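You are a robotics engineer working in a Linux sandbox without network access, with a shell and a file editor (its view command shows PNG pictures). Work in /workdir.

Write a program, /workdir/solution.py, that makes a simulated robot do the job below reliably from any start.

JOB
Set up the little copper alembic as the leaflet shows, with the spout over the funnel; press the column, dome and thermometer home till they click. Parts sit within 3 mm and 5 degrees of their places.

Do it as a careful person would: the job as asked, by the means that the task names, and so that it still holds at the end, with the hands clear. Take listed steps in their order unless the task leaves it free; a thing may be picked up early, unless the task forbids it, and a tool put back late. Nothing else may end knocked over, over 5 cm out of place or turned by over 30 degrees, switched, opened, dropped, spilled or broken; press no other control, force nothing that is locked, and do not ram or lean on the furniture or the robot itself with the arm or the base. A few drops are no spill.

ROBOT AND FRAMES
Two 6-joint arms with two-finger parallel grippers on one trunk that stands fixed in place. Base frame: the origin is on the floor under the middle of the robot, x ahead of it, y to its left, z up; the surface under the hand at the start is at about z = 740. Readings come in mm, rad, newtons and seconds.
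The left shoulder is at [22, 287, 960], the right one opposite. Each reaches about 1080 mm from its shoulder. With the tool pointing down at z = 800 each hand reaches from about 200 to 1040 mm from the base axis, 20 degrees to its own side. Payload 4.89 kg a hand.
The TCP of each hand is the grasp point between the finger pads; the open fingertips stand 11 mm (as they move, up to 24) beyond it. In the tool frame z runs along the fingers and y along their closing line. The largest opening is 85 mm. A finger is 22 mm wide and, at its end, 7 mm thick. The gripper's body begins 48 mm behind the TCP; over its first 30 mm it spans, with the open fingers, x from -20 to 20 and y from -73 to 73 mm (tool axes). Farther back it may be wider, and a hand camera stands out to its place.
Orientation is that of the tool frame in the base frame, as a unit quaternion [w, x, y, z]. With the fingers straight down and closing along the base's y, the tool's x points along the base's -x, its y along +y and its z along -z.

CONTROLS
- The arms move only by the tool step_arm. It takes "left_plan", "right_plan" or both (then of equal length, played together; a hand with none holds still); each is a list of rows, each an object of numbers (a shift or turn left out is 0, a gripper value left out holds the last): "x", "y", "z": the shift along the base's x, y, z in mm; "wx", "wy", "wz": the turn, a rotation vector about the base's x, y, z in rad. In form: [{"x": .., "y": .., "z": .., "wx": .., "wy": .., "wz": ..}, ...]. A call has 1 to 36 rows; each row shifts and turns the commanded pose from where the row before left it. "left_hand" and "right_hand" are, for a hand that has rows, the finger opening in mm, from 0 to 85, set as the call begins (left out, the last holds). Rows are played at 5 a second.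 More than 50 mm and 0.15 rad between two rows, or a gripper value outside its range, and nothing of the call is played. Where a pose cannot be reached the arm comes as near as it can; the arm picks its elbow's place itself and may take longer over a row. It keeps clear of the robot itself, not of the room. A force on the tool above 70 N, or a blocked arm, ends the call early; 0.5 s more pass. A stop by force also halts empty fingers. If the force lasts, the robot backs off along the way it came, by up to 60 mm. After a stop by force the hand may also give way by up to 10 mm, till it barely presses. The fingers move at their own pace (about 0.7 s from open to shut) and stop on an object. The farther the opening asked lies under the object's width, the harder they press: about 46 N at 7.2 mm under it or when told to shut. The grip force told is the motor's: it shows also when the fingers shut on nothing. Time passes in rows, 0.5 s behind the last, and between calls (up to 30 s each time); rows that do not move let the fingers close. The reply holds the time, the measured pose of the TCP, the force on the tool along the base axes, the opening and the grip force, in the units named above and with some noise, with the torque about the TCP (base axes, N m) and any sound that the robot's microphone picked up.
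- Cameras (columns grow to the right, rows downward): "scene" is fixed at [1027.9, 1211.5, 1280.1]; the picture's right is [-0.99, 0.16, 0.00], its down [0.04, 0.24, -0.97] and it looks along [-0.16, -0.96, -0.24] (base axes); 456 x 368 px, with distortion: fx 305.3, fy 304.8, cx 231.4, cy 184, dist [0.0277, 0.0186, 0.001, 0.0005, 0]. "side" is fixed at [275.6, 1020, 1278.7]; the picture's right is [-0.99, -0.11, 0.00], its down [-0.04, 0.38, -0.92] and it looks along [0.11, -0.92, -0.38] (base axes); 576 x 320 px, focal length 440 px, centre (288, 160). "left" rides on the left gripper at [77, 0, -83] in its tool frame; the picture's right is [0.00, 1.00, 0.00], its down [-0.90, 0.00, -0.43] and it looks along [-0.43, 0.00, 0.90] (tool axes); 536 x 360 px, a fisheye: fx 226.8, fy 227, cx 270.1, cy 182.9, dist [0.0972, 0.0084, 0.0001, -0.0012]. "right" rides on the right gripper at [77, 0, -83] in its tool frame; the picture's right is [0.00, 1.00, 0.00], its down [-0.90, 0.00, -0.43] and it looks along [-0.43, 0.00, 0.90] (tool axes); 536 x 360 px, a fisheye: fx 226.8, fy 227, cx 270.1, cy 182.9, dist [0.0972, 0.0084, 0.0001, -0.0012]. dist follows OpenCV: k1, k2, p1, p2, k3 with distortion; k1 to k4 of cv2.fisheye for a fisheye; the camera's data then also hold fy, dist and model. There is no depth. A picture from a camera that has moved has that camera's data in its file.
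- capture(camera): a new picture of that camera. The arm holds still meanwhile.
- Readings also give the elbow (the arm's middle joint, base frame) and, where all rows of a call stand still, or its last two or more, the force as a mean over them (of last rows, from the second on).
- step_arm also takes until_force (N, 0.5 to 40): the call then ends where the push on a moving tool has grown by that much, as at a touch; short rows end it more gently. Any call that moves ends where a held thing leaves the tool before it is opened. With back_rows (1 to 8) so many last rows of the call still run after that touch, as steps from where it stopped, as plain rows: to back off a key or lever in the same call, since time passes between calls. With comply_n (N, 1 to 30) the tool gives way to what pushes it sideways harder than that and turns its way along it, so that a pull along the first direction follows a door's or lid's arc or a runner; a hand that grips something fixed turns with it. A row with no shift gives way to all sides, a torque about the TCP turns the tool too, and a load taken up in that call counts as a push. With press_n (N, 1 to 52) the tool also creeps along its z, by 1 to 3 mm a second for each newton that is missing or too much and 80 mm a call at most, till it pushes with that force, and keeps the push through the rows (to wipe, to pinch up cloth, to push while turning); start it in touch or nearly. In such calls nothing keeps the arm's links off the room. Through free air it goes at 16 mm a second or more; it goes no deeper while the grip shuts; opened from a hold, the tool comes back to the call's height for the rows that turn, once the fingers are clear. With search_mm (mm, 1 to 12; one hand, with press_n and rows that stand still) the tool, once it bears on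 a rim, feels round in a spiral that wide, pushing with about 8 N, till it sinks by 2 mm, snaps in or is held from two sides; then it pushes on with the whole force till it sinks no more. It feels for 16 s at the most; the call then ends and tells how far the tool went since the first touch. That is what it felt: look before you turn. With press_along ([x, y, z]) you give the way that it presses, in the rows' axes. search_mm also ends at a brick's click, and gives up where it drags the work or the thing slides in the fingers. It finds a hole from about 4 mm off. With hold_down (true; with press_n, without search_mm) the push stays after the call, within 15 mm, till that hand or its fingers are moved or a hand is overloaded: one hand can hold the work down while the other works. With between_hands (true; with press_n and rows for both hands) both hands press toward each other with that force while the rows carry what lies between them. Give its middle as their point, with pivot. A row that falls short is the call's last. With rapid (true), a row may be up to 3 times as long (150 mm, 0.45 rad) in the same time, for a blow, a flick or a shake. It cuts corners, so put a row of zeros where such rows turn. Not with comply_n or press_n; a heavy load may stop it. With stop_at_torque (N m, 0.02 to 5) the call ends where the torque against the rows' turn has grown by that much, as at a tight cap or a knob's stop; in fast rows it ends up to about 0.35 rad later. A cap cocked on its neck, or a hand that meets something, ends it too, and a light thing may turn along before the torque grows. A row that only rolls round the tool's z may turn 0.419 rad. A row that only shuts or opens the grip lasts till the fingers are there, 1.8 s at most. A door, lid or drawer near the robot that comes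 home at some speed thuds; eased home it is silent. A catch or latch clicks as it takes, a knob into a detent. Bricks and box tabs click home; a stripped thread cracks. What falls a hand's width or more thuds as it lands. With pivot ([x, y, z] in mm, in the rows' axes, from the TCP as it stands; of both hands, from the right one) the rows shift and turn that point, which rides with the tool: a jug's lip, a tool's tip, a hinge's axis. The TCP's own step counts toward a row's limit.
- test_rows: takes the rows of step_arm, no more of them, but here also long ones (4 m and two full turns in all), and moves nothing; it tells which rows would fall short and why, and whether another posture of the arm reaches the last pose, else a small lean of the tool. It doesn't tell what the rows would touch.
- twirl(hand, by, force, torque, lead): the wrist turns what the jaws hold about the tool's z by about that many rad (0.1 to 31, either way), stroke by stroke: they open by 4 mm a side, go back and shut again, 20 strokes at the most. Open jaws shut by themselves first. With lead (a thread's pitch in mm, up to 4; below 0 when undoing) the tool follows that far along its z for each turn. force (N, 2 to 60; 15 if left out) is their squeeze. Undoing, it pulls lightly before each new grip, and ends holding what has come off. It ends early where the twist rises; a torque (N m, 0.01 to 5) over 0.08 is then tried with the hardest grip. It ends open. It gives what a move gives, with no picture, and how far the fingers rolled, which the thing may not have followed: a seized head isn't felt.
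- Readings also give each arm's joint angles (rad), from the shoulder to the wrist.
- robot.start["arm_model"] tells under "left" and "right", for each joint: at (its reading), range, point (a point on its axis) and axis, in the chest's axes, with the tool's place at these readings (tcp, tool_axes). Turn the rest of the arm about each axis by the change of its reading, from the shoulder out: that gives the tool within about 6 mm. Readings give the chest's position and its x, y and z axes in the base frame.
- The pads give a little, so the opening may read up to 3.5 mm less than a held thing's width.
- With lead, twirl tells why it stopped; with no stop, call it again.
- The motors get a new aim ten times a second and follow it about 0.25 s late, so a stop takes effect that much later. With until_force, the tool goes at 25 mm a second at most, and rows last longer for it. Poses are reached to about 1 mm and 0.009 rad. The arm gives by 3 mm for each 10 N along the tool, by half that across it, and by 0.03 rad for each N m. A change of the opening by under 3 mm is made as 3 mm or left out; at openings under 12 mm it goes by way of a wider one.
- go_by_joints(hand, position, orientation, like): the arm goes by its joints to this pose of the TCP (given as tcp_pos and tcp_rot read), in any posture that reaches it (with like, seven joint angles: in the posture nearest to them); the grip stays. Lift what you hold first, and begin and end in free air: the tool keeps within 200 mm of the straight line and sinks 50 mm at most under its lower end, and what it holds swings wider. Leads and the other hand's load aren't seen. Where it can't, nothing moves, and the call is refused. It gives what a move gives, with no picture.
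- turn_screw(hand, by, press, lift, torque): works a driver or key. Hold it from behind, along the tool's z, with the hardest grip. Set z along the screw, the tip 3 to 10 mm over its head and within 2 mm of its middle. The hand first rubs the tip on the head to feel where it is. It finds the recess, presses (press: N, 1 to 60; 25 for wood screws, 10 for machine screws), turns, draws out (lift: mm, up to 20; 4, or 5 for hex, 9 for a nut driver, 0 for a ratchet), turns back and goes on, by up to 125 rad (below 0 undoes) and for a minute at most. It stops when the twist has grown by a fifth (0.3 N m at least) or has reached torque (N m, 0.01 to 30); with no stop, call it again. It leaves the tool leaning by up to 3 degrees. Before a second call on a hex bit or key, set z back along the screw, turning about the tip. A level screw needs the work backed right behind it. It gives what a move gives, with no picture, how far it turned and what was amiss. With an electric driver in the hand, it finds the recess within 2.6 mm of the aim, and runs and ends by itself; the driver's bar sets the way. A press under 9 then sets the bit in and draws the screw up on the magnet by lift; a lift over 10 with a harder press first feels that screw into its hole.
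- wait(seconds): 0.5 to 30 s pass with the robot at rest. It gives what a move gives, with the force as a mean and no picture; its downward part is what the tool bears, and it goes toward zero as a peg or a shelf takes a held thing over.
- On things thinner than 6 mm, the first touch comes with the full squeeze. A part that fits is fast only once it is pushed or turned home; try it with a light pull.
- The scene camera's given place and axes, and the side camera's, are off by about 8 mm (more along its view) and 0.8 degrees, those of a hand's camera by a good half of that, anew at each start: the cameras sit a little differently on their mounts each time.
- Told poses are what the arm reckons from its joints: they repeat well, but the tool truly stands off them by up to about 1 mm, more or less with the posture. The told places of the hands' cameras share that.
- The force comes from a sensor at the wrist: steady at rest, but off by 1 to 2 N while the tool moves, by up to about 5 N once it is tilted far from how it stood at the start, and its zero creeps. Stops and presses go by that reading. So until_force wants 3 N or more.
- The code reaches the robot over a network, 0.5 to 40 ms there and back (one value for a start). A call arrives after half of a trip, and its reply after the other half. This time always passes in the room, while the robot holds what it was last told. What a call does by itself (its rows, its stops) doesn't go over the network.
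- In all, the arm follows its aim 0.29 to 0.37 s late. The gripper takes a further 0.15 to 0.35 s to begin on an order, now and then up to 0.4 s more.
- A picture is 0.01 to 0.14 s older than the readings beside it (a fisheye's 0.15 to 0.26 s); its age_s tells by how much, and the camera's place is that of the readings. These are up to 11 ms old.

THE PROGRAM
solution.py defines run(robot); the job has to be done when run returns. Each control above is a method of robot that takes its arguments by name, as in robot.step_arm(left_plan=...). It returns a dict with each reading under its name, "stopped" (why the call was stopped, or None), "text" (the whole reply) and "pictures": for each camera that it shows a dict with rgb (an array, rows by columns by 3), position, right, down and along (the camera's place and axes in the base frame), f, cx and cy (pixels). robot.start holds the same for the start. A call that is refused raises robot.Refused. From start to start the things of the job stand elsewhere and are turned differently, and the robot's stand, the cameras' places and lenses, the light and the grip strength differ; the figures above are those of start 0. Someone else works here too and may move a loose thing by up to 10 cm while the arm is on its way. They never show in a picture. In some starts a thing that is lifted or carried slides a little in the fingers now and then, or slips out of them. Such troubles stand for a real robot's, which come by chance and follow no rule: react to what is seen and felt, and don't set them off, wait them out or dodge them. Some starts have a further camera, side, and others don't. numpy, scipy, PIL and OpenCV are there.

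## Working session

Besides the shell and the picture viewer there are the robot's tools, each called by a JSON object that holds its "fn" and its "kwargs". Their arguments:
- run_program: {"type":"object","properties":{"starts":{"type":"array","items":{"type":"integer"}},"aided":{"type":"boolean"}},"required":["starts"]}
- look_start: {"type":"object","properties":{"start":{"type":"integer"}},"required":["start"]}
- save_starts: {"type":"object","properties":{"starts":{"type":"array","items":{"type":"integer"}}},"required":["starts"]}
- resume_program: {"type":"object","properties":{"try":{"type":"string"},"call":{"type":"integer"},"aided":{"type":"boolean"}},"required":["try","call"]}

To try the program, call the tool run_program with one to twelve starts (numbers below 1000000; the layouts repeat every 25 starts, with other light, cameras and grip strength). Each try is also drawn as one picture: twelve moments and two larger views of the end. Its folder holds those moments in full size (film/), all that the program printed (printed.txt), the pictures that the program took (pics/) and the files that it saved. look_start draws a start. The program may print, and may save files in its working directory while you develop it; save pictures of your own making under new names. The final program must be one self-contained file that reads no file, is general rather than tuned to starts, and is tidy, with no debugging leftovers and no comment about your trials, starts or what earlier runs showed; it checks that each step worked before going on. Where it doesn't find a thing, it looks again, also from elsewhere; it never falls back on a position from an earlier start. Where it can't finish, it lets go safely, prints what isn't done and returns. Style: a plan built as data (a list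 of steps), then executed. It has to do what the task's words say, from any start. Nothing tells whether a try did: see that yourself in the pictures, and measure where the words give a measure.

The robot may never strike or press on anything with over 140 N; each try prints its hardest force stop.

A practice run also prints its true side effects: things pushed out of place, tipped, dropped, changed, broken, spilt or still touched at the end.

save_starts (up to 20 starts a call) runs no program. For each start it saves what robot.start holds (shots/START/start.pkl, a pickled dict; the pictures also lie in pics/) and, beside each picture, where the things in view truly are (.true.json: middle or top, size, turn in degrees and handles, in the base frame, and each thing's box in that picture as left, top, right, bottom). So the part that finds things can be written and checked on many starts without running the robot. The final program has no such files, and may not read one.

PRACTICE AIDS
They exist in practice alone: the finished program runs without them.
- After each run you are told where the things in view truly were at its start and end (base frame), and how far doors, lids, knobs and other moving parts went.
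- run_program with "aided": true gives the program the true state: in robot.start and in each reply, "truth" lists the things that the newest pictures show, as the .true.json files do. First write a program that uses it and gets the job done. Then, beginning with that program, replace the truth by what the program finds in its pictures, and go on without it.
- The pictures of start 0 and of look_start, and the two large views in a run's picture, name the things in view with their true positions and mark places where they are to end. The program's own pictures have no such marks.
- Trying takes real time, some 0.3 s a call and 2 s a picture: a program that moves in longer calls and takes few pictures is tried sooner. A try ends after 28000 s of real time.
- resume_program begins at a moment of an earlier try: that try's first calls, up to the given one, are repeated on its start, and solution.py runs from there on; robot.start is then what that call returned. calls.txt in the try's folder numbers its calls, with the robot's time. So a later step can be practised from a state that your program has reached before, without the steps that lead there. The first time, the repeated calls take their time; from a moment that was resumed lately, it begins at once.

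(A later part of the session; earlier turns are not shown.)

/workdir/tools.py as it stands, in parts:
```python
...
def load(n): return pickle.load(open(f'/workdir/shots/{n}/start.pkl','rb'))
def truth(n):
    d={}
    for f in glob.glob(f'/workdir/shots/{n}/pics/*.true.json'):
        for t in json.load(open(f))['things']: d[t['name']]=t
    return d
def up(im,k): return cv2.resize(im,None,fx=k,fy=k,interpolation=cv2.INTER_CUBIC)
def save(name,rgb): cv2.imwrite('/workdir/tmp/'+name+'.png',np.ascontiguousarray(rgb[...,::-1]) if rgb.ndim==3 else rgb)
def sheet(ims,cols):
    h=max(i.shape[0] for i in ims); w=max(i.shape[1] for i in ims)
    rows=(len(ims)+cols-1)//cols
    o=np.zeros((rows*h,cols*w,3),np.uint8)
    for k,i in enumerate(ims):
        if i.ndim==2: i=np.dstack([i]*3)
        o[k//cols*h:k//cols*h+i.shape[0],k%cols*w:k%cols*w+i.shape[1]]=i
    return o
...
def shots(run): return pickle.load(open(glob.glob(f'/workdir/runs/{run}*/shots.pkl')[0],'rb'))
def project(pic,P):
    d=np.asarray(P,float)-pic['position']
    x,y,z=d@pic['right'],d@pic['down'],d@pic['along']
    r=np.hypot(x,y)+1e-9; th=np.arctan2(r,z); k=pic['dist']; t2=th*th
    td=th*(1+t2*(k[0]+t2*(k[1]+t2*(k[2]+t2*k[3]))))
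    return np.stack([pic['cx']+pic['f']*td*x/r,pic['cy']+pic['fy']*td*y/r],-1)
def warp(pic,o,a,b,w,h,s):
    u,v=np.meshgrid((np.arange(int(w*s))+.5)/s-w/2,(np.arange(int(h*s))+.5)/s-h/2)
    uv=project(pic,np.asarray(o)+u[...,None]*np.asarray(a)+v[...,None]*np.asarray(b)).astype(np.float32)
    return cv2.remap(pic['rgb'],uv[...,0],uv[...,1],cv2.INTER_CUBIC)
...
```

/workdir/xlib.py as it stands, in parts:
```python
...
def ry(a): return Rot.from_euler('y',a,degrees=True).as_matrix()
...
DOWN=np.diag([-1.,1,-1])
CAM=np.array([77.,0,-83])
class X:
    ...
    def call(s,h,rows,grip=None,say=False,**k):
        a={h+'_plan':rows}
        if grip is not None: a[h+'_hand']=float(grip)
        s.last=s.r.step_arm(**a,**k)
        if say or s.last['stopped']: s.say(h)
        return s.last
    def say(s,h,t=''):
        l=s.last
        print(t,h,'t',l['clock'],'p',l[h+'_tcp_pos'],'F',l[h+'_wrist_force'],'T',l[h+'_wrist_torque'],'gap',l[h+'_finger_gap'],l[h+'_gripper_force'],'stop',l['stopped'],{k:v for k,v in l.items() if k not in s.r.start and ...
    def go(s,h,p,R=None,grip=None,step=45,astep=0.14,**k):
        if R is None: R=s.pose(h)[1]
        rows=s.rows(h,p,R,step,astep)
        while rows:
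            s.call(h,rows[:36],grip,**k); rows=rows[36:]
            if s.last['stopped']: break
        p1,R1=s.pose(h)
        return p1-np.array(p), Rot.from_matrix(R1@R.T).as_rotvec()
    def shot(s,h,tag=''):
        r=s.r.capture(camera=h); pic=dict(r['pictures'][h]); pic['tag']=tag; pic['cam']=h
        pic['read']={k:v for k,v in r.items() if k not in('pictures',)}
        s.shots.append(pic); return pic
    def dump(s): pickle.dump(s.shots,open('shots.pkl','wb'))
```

View /workdir/tmp/a.png

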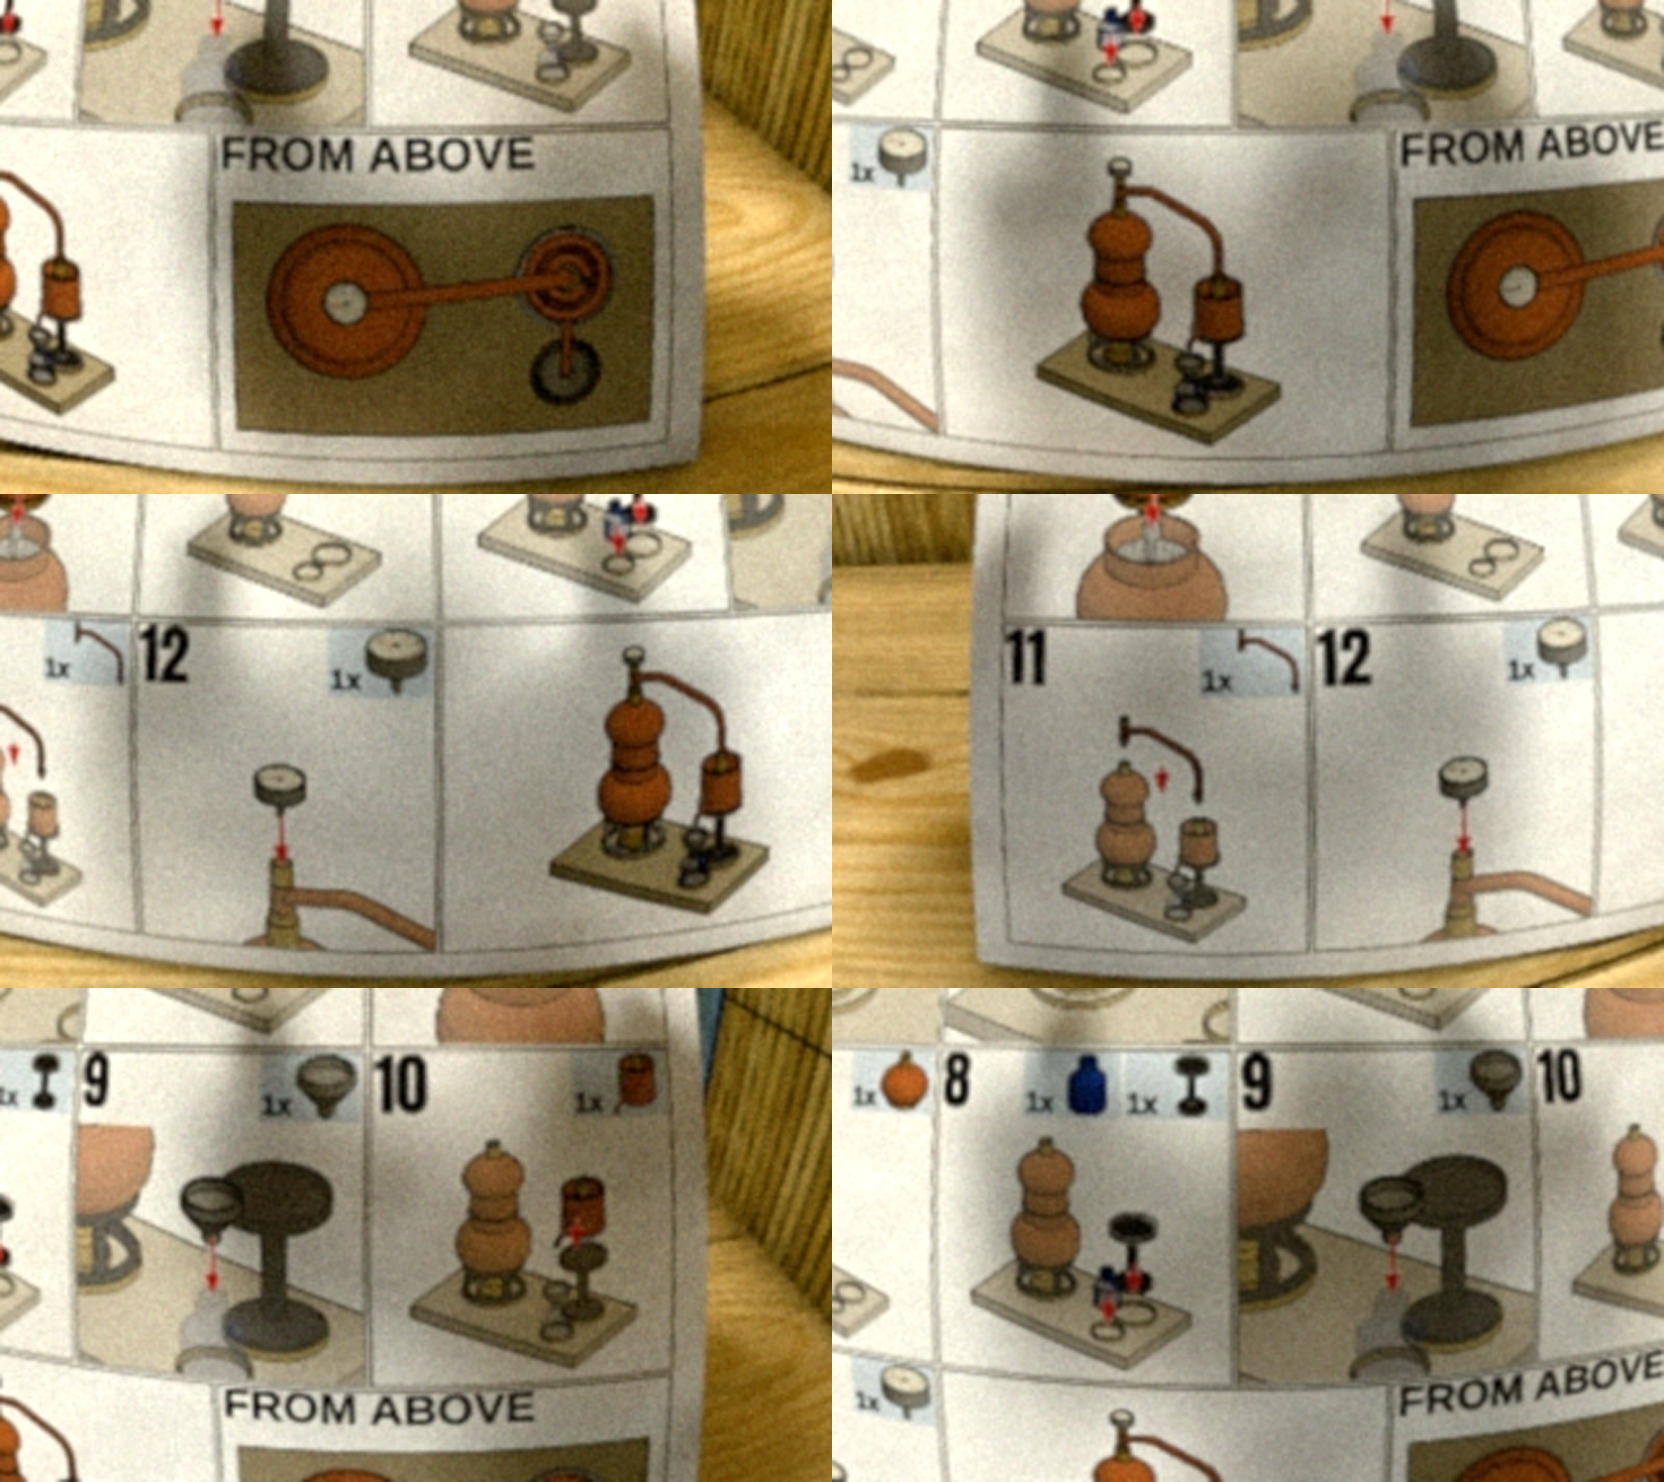

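```bash
cd /workdir
cat >> tools.py <<'E'
def proj_any(pic,P):
    if pic.get('model')=='fisheye': return project(pic,P)
    d=np.asarray(P,float)-pic['position']
    z=d@pic['along']; x,y=d@pic['right']/z,d@pic['down']/z
    if 'dist' in pic:
        k=pic['dist']; r2=x*x+y*y; g=1+k[0]*r2+k[1]*r2*r2; x,y=x*g,y*g
    o=np.stack([pic['cx']+pic['f']*x,pic['cy']+pic.get('fy',pic['f'])*y],-1)
    o[z<10]=np.nan
    return o
def rz(a): return Rot.from_euler('z',a,degrees=True).as_matrix()
def board(n):
    t=truth(n)['alembic work board']; return np.array(t['centre'][:2]+[0]),rz(t['yaw']+90)
def line(im,pic,a,b,k,col=(255,0,255)):
    P=np.linspace(a,b,30); uv=proj_any(pic,P); uv=uv[np.isfinite(uv).all(1)]
    uv=uv[(abs(uv)<3000).all(1)]
    if len(uv)>1: cv2.polylines(im,[np.round(((uv+.5)*k-.5)*8).astype(np.int32)],False,col,1,cv2.LINE_AA,3)
E
cat > tmp/env.py <<'E'
import sys; sys.path.insert(0,'/workdir')
from tools import *
ims=[]
W=-520; X0=20; XB=600; ZS=1600; YL=520; XF=-220
for n,c in [(12,'side'),(24,'side'),(9,'side'),(11,'side'),(0,'right'),(22,'side')]:
    p=load(n)['pictures'][c]; o,R=board(n); k=1.6; im=up(p['rgb'],k)
    L=[((XF,W,740),(XF,YL,740)),((XF,W,740),(XB,W,740)),((XF,YL,740),(XB,YL,740)),((XB,W,740),(XB,YL,740)),((X0,W,740),(X0,W,ZS)),((X0,W,ZS),(X0,YL,ZS)),((XB,W,740),(XB,W,ZS)),((XB,YL,740),(XB,YL,ZS)),((X0,YL,ZS),(XB,YL,ZS))]
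    for a,b in L: line(im,p,o+R@a,o+R@b,k)
    ims.append(im)
save('a',sheet(ims,2))
E
python3 tmp/env.py
```

```text
(no output)
```

View /workdir/tmp/a.png

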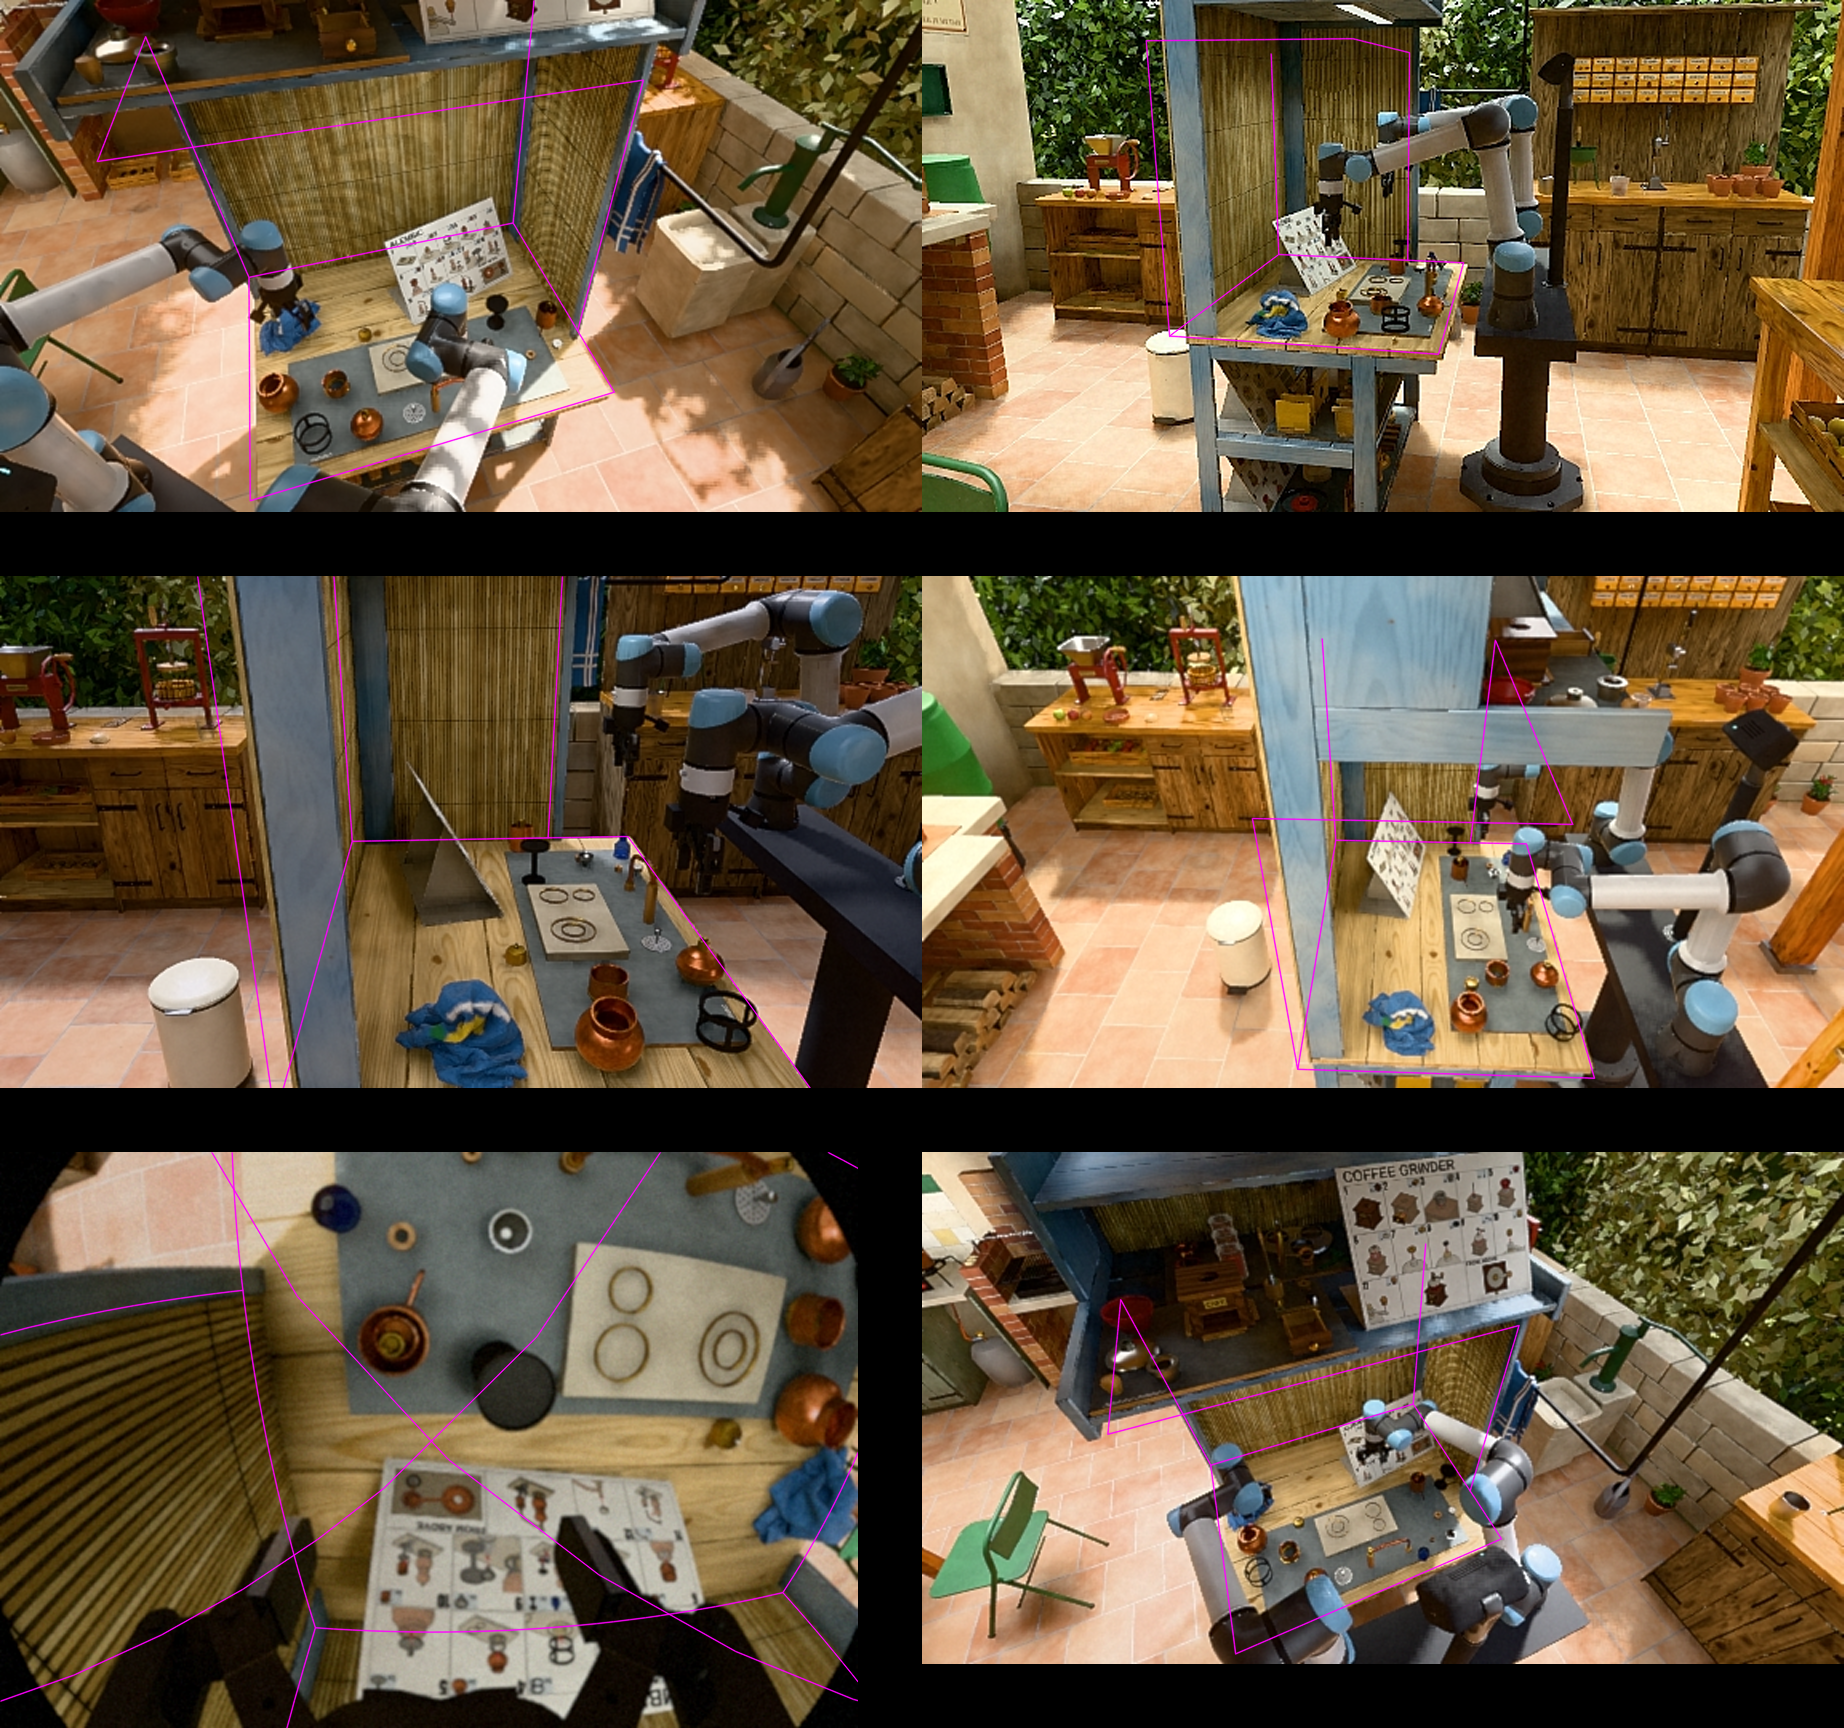

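```bash
cd /workdir
cat > e2.py <<'E'
P={'burner':(664,76,761),'trivet':(391,320,781),'pot':(612,206,795),'sieve':(352,41,769),'column':(485,165,776),'dome':(365,157,793),
'stand':(580,-275,803),'cooler':(522,-378,792),'flask':(411,-444,781),'funnel':(436,-274,768),'thermo':(334,-273,764),'neck':(355,-128,819),'slab':(525,-50,775)}
def run(robot):
    x=X(robot)
    x.go('right',[400,-450,1050],DOWN)
    for k in ('burner','pot','trivet','column','dome','sieve','neck','slab'):
        for yaw,tilt,d in ((0,25.6,170),(60,0,190),(-60,-15,200)):
            R=rz(yaw)@ry(tilt)@DOWN
            look=R@np.array([-0.432,0,0.902]) if tilt>20 else R@np.array([-0.15,0,0.99])
            if k in('neck','slab','pot','dome'): d+=40
            if k in('sieve',) and tilt<20: d+=50
            cam=np.array(P[k])-look*d
            p=cam-R@CAM
            x.go('left',[p[0],p[1],max(p[2],930)],R); x.go('left',p,R)
            x.shot('left',k)
            x.go('left',[p[0],p[1],max(p[2],930)],R)
    x.go('left',[450,350,1000],DOWN)
    for k in ('stand','cooler','flask','funnel','thermo','neck','slab'):
        for yaw,tilt,d in ((0,25.6,170),(-60,0,190),(40,0,190)):
            R=rz(yaw)@ry(tilt)@DOWN
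            look=R@np.array([-0.432,0,0.902]) if tilt>20 else R@np.array([-0.15,0,0.99])
            if k in('neck','slab'): d+=40
            cam=np.array(P[k])-look*d
            p=cam-R@CAM
            if p[1]<-370 and p[0]>480: p[1]=-370
            x.go('right',[p[0],p[1],max(p[2],930)],R); x.go('right',p,R)
            x.shot('right',k)
            x.go('right',[p[0],p[1],max(p[2],930)],R)
    x.dump()
E
cat xlib.py e2.py > solution.py
```

```text
(no output)
```

{"fn": "run_program", "kwargs": {"starts": [0]}}

```text
start 0: the program ran to its end; ended at 215 s after 182 calls; force stops 0; side effects: none; picture: runs/004_start0/film.png
truly, at the start (base frame, mm): spirit burner middle [664.0, 76.0, 761.0], turned 149.0 degrees; iron trivet middle [391.0, 320.0, 781.0], turned 126.0 degrees; still pot middle [612.0, 206.0, 795.0], turned -87.0 degrees; herb sieve middle [352.0, 41.0, 769.0], turned 8.0 degrees; cooler stand middle [580.0, -275.0, 803.0], turned -90.0 degrees; coil cooler middle [522.0, -378.0, 792.0], turned -112.0 degrees; little flask middle [411.0, -444.0, 781.0], turned -123.0 degrees; little funnel middle [436.0, -274.0, 768.0], turned 117.0 degrees; swan neck middle [355.0, -128.0, 819.0], turned -90.0 degrees; still column middle [485.0, 165.0, 776.0], turned -90.0 degrees; onion dome middle [365.0, 157.0, 793.0], turned -90.0 degrees; still thermometer middle [334.0, -273.0, 764.0], turned -46.0 degrees; stone slab middle [525.0, -50.0, 764.0], turned -90.0 degrees; alembic work board middle [470.0, -50.0, 790.0], turned -90.0 degrees; alembic leaflet middle [819.0, -211.0, 873.0], turned -96.0 degrees; little blue t-shirt middle [786.0, 333.0, 775.0], its own corners (two of the hem, then the upper outer ends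) [[711.0, 335.0, 742.0], [777.0, 340.0, 741.0], [839.0, 242.0, 741.0], [728.0, 416.0, 741.0]], the middle of its top edge [876.0, 310.0, 742.0], 21% lying open
truly, at the end (base frame, mm): spirit burner middle [664.0, 76.0, 761.0], turned 149.0 degrees; iron trivet middle [391.0, 320.0, 781.0], turned 126.0 degrees; still pot middle [612.0, 206.0, 795.0], turned -87.0 degrees; herb sieve middle [352.0, 41.0, 769.0], turned 8.0 degrees; cooler stand middle [580.0, -275.0, 803.0], turned -90.0 degrees; coil cooler middle [522.0, -378.0, 792.0], turned -112.0 degrees; little flask middle [411.0, -444.0, 781.0], turned -123.0 degrees; little funnel middle [436.0, -274.0, 768.0], turned 117.0 degrees; swan neck middle [355.0, -128.0, 819.0], turned -90.0 degrees; still column middle [485.0, 165.0, 776.0], turned -90.0 degrees; onion dome middle [365.0, 157.0, 793.0], turned -90.0 degrees; still thermometer middle [334.0, -273.0, 764.0], turned -46.0 degrees; stone slab middle [525.0, -50.0, 764.0], turned -90.0 degrees; alembic work board middle [470.0, -50.0, 790.0], turned -90.0 degrees; alembic leaflet middle [819.0, -211.0, 873.0], turned -96.0 degrees; little blue t-shirt middle [786.0, 333.0, 775.0], its own corners (two of the hem, then the upper outer ends) [[711.0, 335.0, 742.0], [777.0, 340.0, 741.0], [839.0, 242.0, 741.0], [728.0, 416.0, 741.0]], the middle of its top edge [876.0, 310.0, 742.0], 21% lying open
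ow the measured one {"right joints allow a turn about the tool's z of": [3.142, -2.793], 'the right forearm leant on something, up to 62 N': '', 'hardest press of base, trunk or arm so far': '56 N', 'stops so far': 3, 'stopped in row 1 (right hand)': 'the arm was blocked (forearm on something outside); the commanded pose is now the measured one'}
 right t 139.1 p [551.6, -340.8, 927.0] F [0.4, -0.1, 0.0] T [0.04, 0.04, -0.02] gap 85.1 0.0 stop stopped in row 5 (right hand): the arm was blocked (forearm on something outside); the commanded pose is now the measured one {"right joints allow a turn about the tool's z of": [2.793, -3.142], 'the right forearm leant on something, up to 46 N': '', 'hardest press of base, trunk or arm so far': '56 N', 'stops so far': 4, 'stopped in row 5 (right hand)': 'the arm was blocked (forearm on something outside); the commanded pose is now the measured one'}
 right t 149.0 p [502.4, -374.3, 927.6] F [0.2, 0.1, -0.3] T [0.0, 0.03, 0.01] gap 85.1 0.0 stop stopped in row 5 (right hand): the arm was blocked (forearm on something outside); the commanded pose is now the measured one {"right joints allow a turn about the tool's z of": [3.491, -2.443], 'the right forearm leant on something, up to 66 N': '', 'hardest press of base, trunk or arm so far': '65 N', 'stops so far': 5, 'stopped in row 5 (right hand)': 'the arm was blocked (forearm on something outside); the commanded pose is now the measured one'}
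 right t 150.0 p [490.1, -385.8, 911.9] F [0.7, 0.5, -0.1] T [-0.05, 0.11, 0.01] gap 85.1 0.1 stop stopped in row 3 (right hand): the arm was blocked; the commanded pose is now the measured one {"right joints allow a turn about the tool's z of": [3.491, -2.443], 'the right forearm leant on something, up to 28 N': '', 'hardest press of base, trunk or arm so far': '65 N', 'stops so far': 6, 'stopped in row 3 (right hand)': 'the arm was blocked; the commanded pose is now the measured one'}
 right t 151.7 p [477.7, -377.3, 911.5] F [0.4, 0.5, -0.3] T [-0.04, 0.05, 0.0] gap 85.1 0.0 stop stopped in row 2 (right hand): the arm was blocked (forearm on something outside); the commanded pose is now the measured one {"right joints allow a turn about the tool's z of": [3.491, -2.618], 'the right forearm leant on something, up to 58 N': '', 'hardest press of base, trunk or arm so far': '65 N', 'stops so far': 7, 'stopped in row 2 (right hand)': 'the arm was blocked (forearm on something outside); the commanded pose is now the measured one'}
```

```bash
cd /workdir; cut -c1-130 runs/004_start0/printed.txt; python3 -c "
from tools import *
S=shots('004')
P={'burner':(664,76,761),'trivet':(391,320,781),'pot':(612,206,795),'sieve':(352,41,769),'column':(485,165,776),'dome':(365,157,793),
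'stand':(580,-275,803),'cooler':(522,-378,792),'flask':(411,-444,781),'funnel':(436,-274,768),'thermo':(334,-273,764),'neck':(355,-128,819),'slab':(525,-50,775)}
W={'burner':70,'trivet':130,'pot':140,'sieve':80,'column':100,'dome':120,'stand':140,'cooler':150,'flask':80,'funnel':60,'thermo':60,'neck':240,'slab':330}
def view(p,c,w,n=300):
    c=np.array(c,float); d=c-p['position']; d/=np.linalg.norm(d); a=np.cross(d,p['down']); a/=np.linalg.norm(a); b=np.cross(d,a)
    return warp(p,c,a,b,w,w,n/w+1e-6)
ims=[view(p,P[p['tag']],W[p['tag']]) for p in S]
save('a',sheet(ims[:18]+ims[18:21],6)); save('b',sheet(ims[24:42],6))
"
```

```text
 right t 134.3 p [558.0, -361.3, 930.3] F [0.6, 0.7, -0.3] T [-0.06, 0.09, 0.02] gap 85.1 0.1 stop stopped in row 6 (right hand): 
 right t 135.2 p [557.7, -361.6, 923.6] F [-0.1, 0.5, -0.3] T [-0.02, 0.0, 0.01] gap 85.1 0.1 stop stopped in row 2 (right hand): 
 right t 137.0 p [555.0, -350.7, 926.1] F [0.4, 0.8, -0.7] T [-0.05, 0.07, 0.03] gap 85.1 0.2 stop stopped in row 1 (right hand): 
 right t 139.1 p [551.6, -340.8, 927.0] F [0.4, -0.1, 0.0] T [0.04, 0.04, -0.02] gap 85.1 0.0 stop stopped in row 5 (right hand): 
 right t 149.0 p [502.4, -374.3, 927.6] F [0.2, 0.1, -0.3] T [0.0, 0.03, 0.01] gap 85.1 0.0 stop stopped in row 5 (right hand): th
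 right t 150.0 p [490.1, -385.8, 911.9] F [0.7, 0.5, -0.1] T [-0.05, 0.11, 0.01] gap 85.1 0.1 stop stopped in row 3 (right hand): 
 right t 151.7 p [477.7, -377.3, 911.5] F [0.4, 0.5, -0.3] T [-0.04, 0.05, 0.0] gap 85.1 0.0 stop stopped in row 2 (right hand): t
```

View /workdir/tmp/a.png

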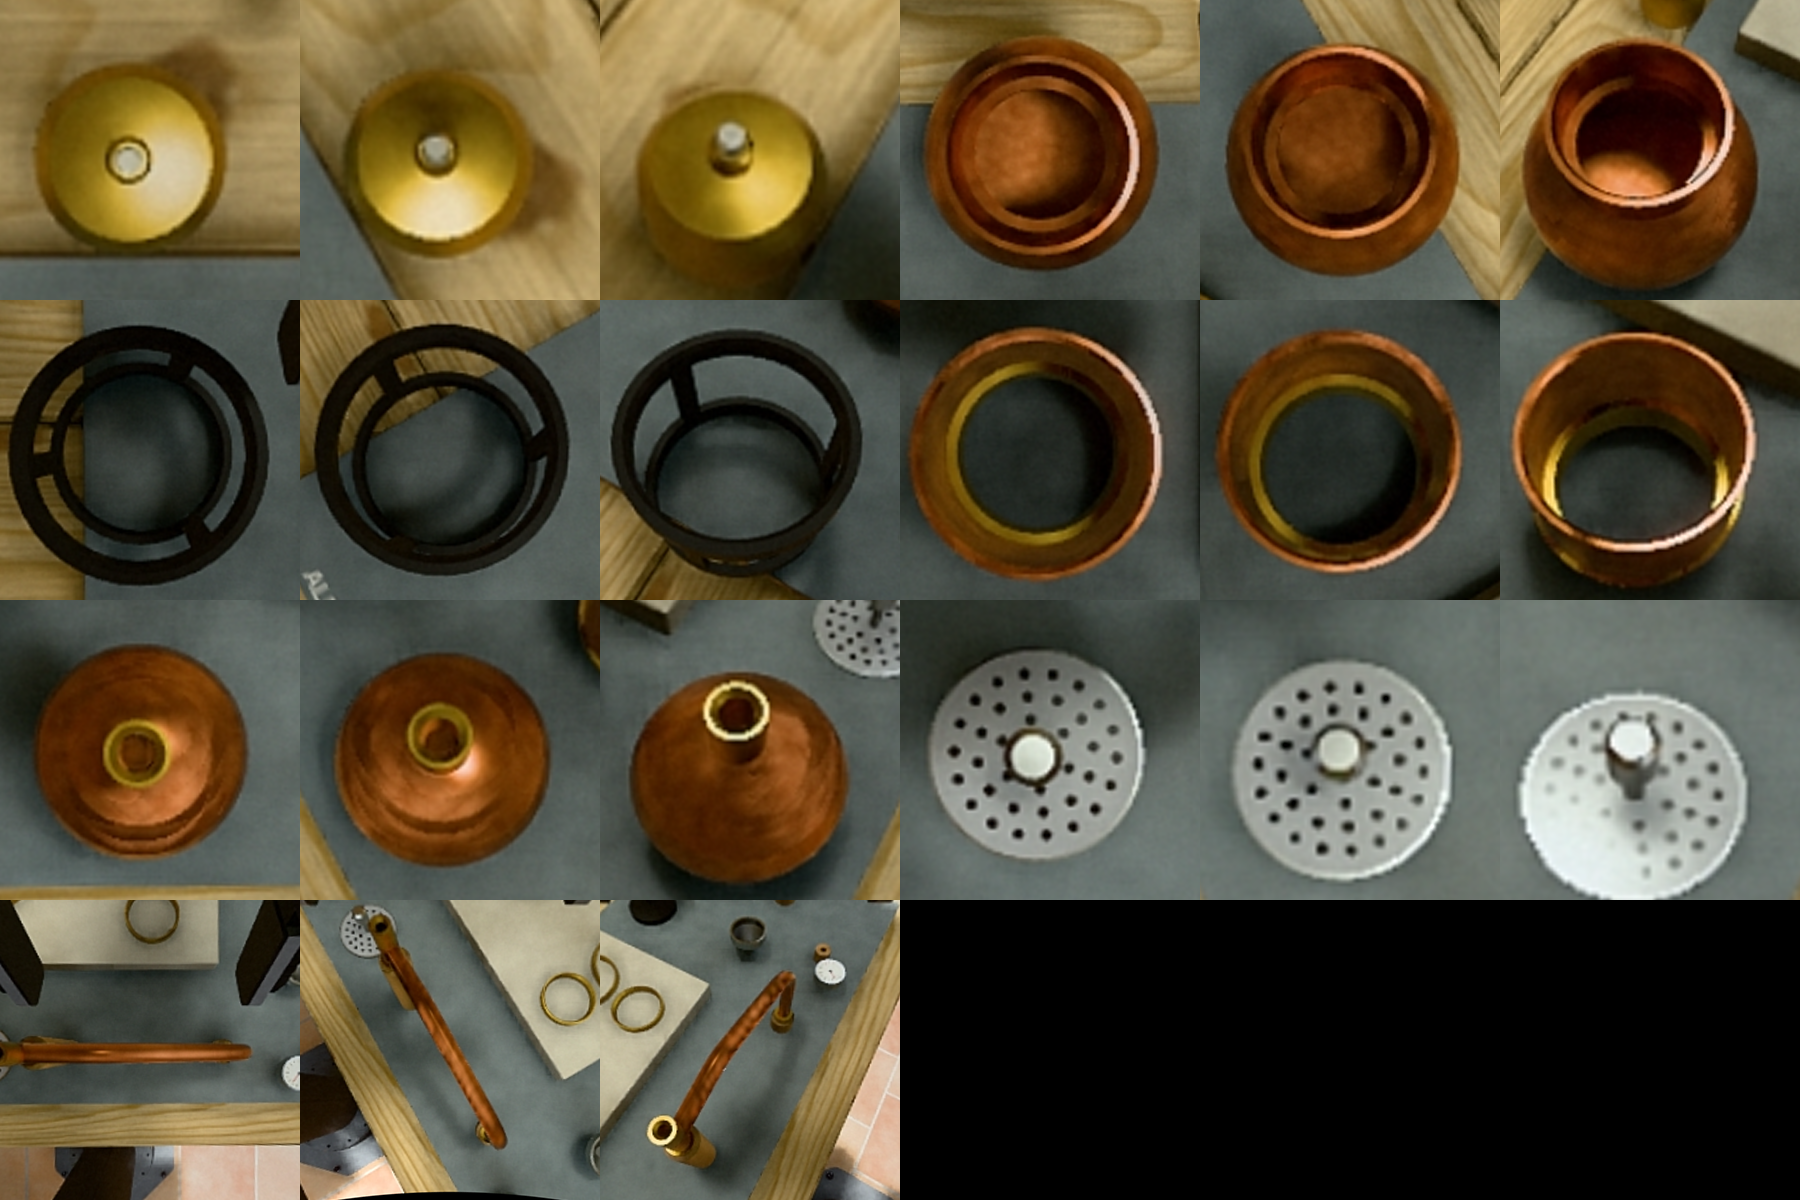

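View /workdir/tmp/b.png

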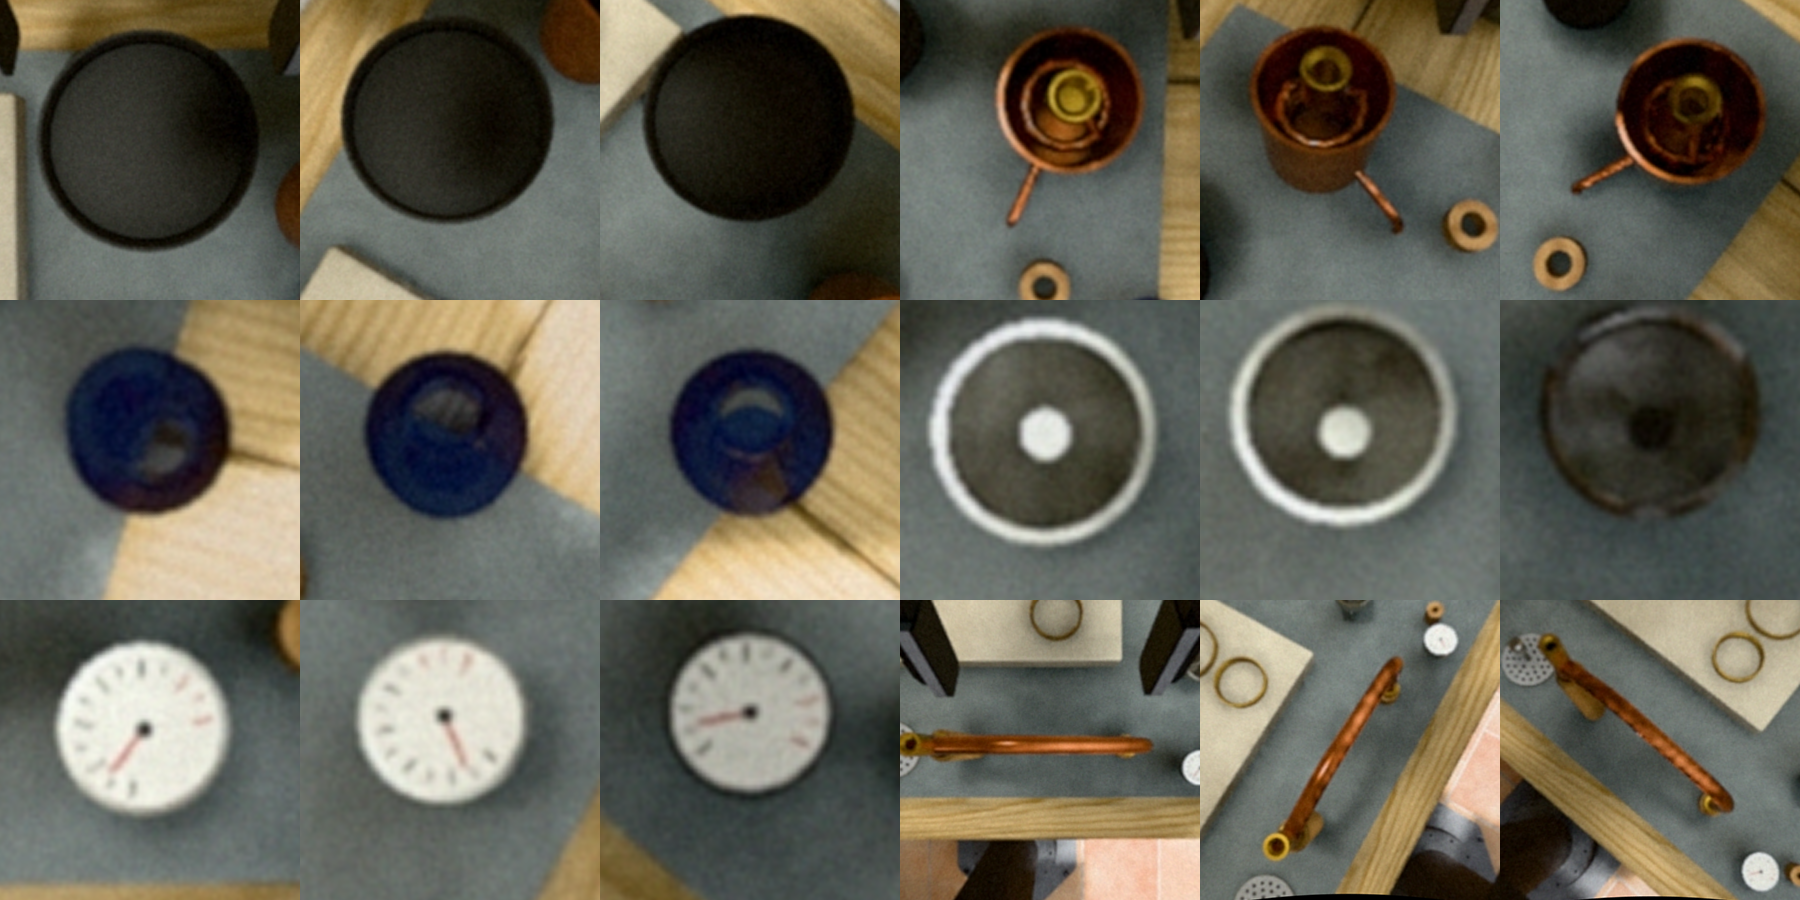

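```bash
cd /workdir
cat > e3.py <<'E'
G=[ # name, hand, below top, yaw, width, view distance
('spirit burner','left',22,0,44,120),('iron trivet','left',0,0,9,170),('still pot','left',4,0,74,170),('herb sieve','left',-6,0,12,120),
('still column','left',4,0,74,140),('onion dome','left',-10,0,20,150),('cooler stand','left',0,0,74,160),
('coil cooler','right',16,0,66,160),('little flask','right',22,0,44,130),('little funnel','right',-10,0,41,110),('still thermometer','right',-12,0,32,110)]
def run(robot):
    x=X(robot)
    T={t['name']:t for t in robot.start['truth']}
    park={'left':[400,450,1100],'right':[350,-380,1100]}
    x.go('left',park['left'],DOWN); x.go('right',park['right'],DOWN)
    last=None
    for name,h,dz,yaw,w,dist in G:
        o='right' if h=='left' else 'left'; sg=1 if o=='right' else -1
        t=T[name]; c=np.array(t['centre']); top=t['foot_top_z'][1]; foot=t['foot_top_z'][0]
        if name=='iron trivet': c=c+[0,-41.5,0]
        if name=='coil cooler': c=c-20.5*np.array([np.cos(np.radians(t['yaw']-90)),np.sin(np.radians(t['yaw']-90)),0])
        g=np.array([c[0],c[1],top-dz]); R=rz(yaw)@DOWN
        if h!=last:
            x.go(o,park[o],DOWN); x.go(h,park[h],DOWN); last=h
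        x.go(h,[g[0],g[1],980],R,grip=min(85,w+25)); x.go(h,g+[0,0,40],R); x.go(h,g,R,step=10); x.go(h,g,R)
        x.call(h,[{}]*6,grip=max(0,w-8)); x.say(h,name)
        x.go(h,g+[0,0,20],R,step=10); x.go(h,[g[0],g[1],1000],R)
        S=np.array([560,-40,1060.]); x.go(h,S,R); x.call(h,[{}]*4); x.say(h,' held')
        mid=S+[0,0,t['centre'][2]-g[2]]
        if name=='iron trivet': mid=mid+[0,41.5,0]
        Rv=rz(40*sg)@ry(-85)@rz(90*sg)@DOWN
        cam=mid-Rv[:,2]*dist
        x.go(o,cam-Rv@CAM-Rv[:,2]*60,Rv)
        for yw,dzv in ((0,0),(-50*sg,0),(-50*sg,50),(40*sg,0)):
            x.go(h,S+[0,0,dzv],rz(yw)@R)
            if name in('iron trivet',) and yw: continue
            x.go(o,cam-Rv@CAM,Rv)
            x.call(h,[{}]*2); x.shot(o,name)
            x.go(o,cam-Rv@CAM-Rv[:,2]*60,Rv)
        x.go(h,S,R); x.shot(h,name+' own')
        x.go(o,park[o],Rv)
        x.go(h,[g[0],g[1],1000],R); x.go(h,g+[0,0,15],R); x.go(h,g+[0,0,0.5],R,step=5)
        x.call(h,[{}]*5,grip=min(85,w+20)); x.go(h,g+[0,0,30],R,step=10); x.go(h,[g[0],g[1],1000],R)
    x.dump()
E
cat xlib.py e3.py > solution.py
```

```text
(no output)
```

{"fn": "run_program", "kwargs": {"starts": [8], "aided": true}}

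```text
start 8: the program ran to its end; ended at 546 s after 424 calls; force stops 1, the hardest at 74 N; side effects: none; picture: runs/005_start8/film.png
truly, at the start (base frame, mm): spirit burner middle [629.0, 106.0, 761.0], turned 177.0 degrees; iron trivet middle [312.0, 290.0, 781.0], turned -167.0 degrees; still pot middle [447.0, 258.0, 795.0], turned -12.0 degrees; herb sieve middle [281.0, -1.0, 769.0], turned -173.0 degrees; cooler stand middle [622.0, -85.0, 793.0], turned 103.0 degrees; coil cooler middle [471.0, -391.0, 792.0], turned 39.0 degrees; little flask middle [339.0, -318.0, 781.0], turned -123.0 degrees; little funnel middle [322.0, -418.0, 768.0], turned 90.0 degrees; swan neck middle [305.0, -178.0, 819.0], turned -90.0 degrees; still column middle [435.0, 115.0, 776.0], turned -90.0 degrees; onion dome middle [315.0, 107.0, 793.0], turned -90.0 degrees; still thermometer middle [247.0, -397.0, 754.0], turned 9.0 degrees; little blue t-shirt middle [736.0, 283.0, 775.0], its own corners (two of the hem, then the upper outer ends) [[661.0, 285.0, 742.0], [727.0, 290.0, 741.0], [789.0, 192.0, 741.0], [678.0, 365.0, 741.0]], the middle of its top edge [826.0, 260.0, 742.0], 21% lying open; alembic leaflet middle [750.0, -371.0, 873.0], turned -90.0 degrees; stone slab middle [475.0, -100.0, 764.0], turned -90.0 degrees; alembic work board middle [420.0, -100.0, 790.0], turned -90.0 degrees
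truly, at the end (base frame, mm): spirit burner middle [629.0, 105.0, 761.0], turned 177.0 degrees; iron trivet middle [312.0, 289.0, 781.0], turned -173.0 degrees; still pot middle [447.0, 257.0, 795.0], turned -12.0 degrees; herb sieve middle [281.0, -2.0, 769.0], turned -174.0 degrees; cooler stand middle [622.0, -85.0, 793.0], turned 103.0 degrees; coil cooler middle [471.0, -391.0, 792.0], turned 38.0 degrees; little flask middle [340.0, -319.0, 781.0], turned -124.0 degrees; little funnel middle [322.0, -418.0, 768.0], turned 90.0 degrees; swan neck middle [305.0, -178.0, 819.0], turned -90.0 degrees; still column middle [435.0, 114.0, 776.0], turned -87.0 degrees; onion dome middle [315.0, 106.0, 793.0], turned -95.0 degrees; still thermometer middle [247.0, -397.0, 754.0], turned 9.0 degrees; alembic work board middle [420.0, -100.0, 790.0], turned -90.0 degrees; stone slab middle [475.0, -100.0, 764.0], turned -90.0 degrees; little blue t-shirt middle [736.0, 283.0, 775.0], its own corners (two of the hem, then the upper outer ends) [[661.0, 285.0, 742.0], [727.0, 290.0, 741.0], [789.0, 192.0, 741.0], [678.0, 365.0, 741.0]], the middle of its top edge [826.0, 260.0, 742.0], 21% lying open
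 [-0.18, -0.13, 0.48], "right joints allow a turn about the tool's z of": [3.142, -2.793]}
 right t 402.9 p [339.3, -318.3, 813.2] F [0.2, 0.5, 0.0] T [-0.09, -0.01, 0.0] gap 36.5 0.1 stop stopped in row 3 (right hand): the held thing left the tool; the commanded pose is now the measured one {"right joints allow a turn about the tool's z of": [3.142, -2.793], 'stopped in row 3 (right hand)': 'the held thing left the tool; the commanded pose is now the measured one'}
 held right t 410.0 p [560.1, -39.4, 1060.1] F [-0.4, 0.3, -0.1] T [-0.07, -0.08, 0.01] gap 36.9 0.1 stop None {'left_mean force': [-3.79, 2.85, 2.27], 'right_mean force': [-0.18, 0.42, -0.11], "right joints allow a turn about the tool's z of": [2.618, -3.491]}
 right t 442.0 p [341.7, -318.3, 811.7] F [0.3, -0.1, 7.7] T [0.06, -0.12, 0.01] gap 34.8 4.3 stop stopped in row 4 (right hand): the force on the tool passed its limit at 74 N (the readings are from after the stop); the commanded pose is now the measured one {"right joints allow a turn about the tool's z of": [3.142, -2.793], 'stops so far': '1, the hardest at 74 N', 'stopped in row 4 (right hand)': 'the force on the tool passed its limit at 74 N (the readings are from after the stop); the commanded pose is now the measured one'}
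little funnel right t 454.2 p [322.6, -418.2, 801.9] F [-0.7, 0.0, 3.1] T [0.06, -0.03, 0.01] gap 40.9 37.9 stop None {'left_mean force': [-3.62, 3.28, 3.51], 'right_mean force': [-0.16, -0.24, 1.95], "right joints allow a turn about the tool's z of": [3.491, -2.443], 'stops so far': '1, the hardest at 74 N'}
 held right t 461.0 p [559.9, -40.2, 1060.6] F [-0.1, -0.3, -0.5] T [0.04, -0.03, 0.0] gap 40.9 37.8 stop None {'left_mean force': [-3.72, 3.03, 3.26], 'right_mean force': [0.0, -0.31, -0.43], "right joints allow a turn about the tool's z of": [2.618, -3.491], 'stops so far': '1, the hardest at 74 N'}
still thermometer right t 502.9 p [256.7, -399.3, 944.9] F [0.0, 0.2, -0.2] T [-0.03, -0.04, 0.01] gap 23.6 0.1 stop None {'left_mean force': [-3.46, 2.89, 2.93], 'right_mean force': [0.17, 0.06, -0.02], "right joints allow a turn about the tool's z of": [3.665, -2.269], 'stops so far': '1, the hardest at 74 N'}
 held right t 509.3 p [560.3, -39.1, 1060.0] F [-0.3, 0.3, -0.1] T [-0.05, -0.08, 0.0] gap 23.6 0.0 stop None {'left_mean force': [-3.48, 3.01, 2.79], 'right_mean force': [-0.72, 0.39, 0.03], "right joints allow a turn about the tool's z of": [2.618, -3.491], 'stops so far': '1, the hardest at 74 N'}
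```

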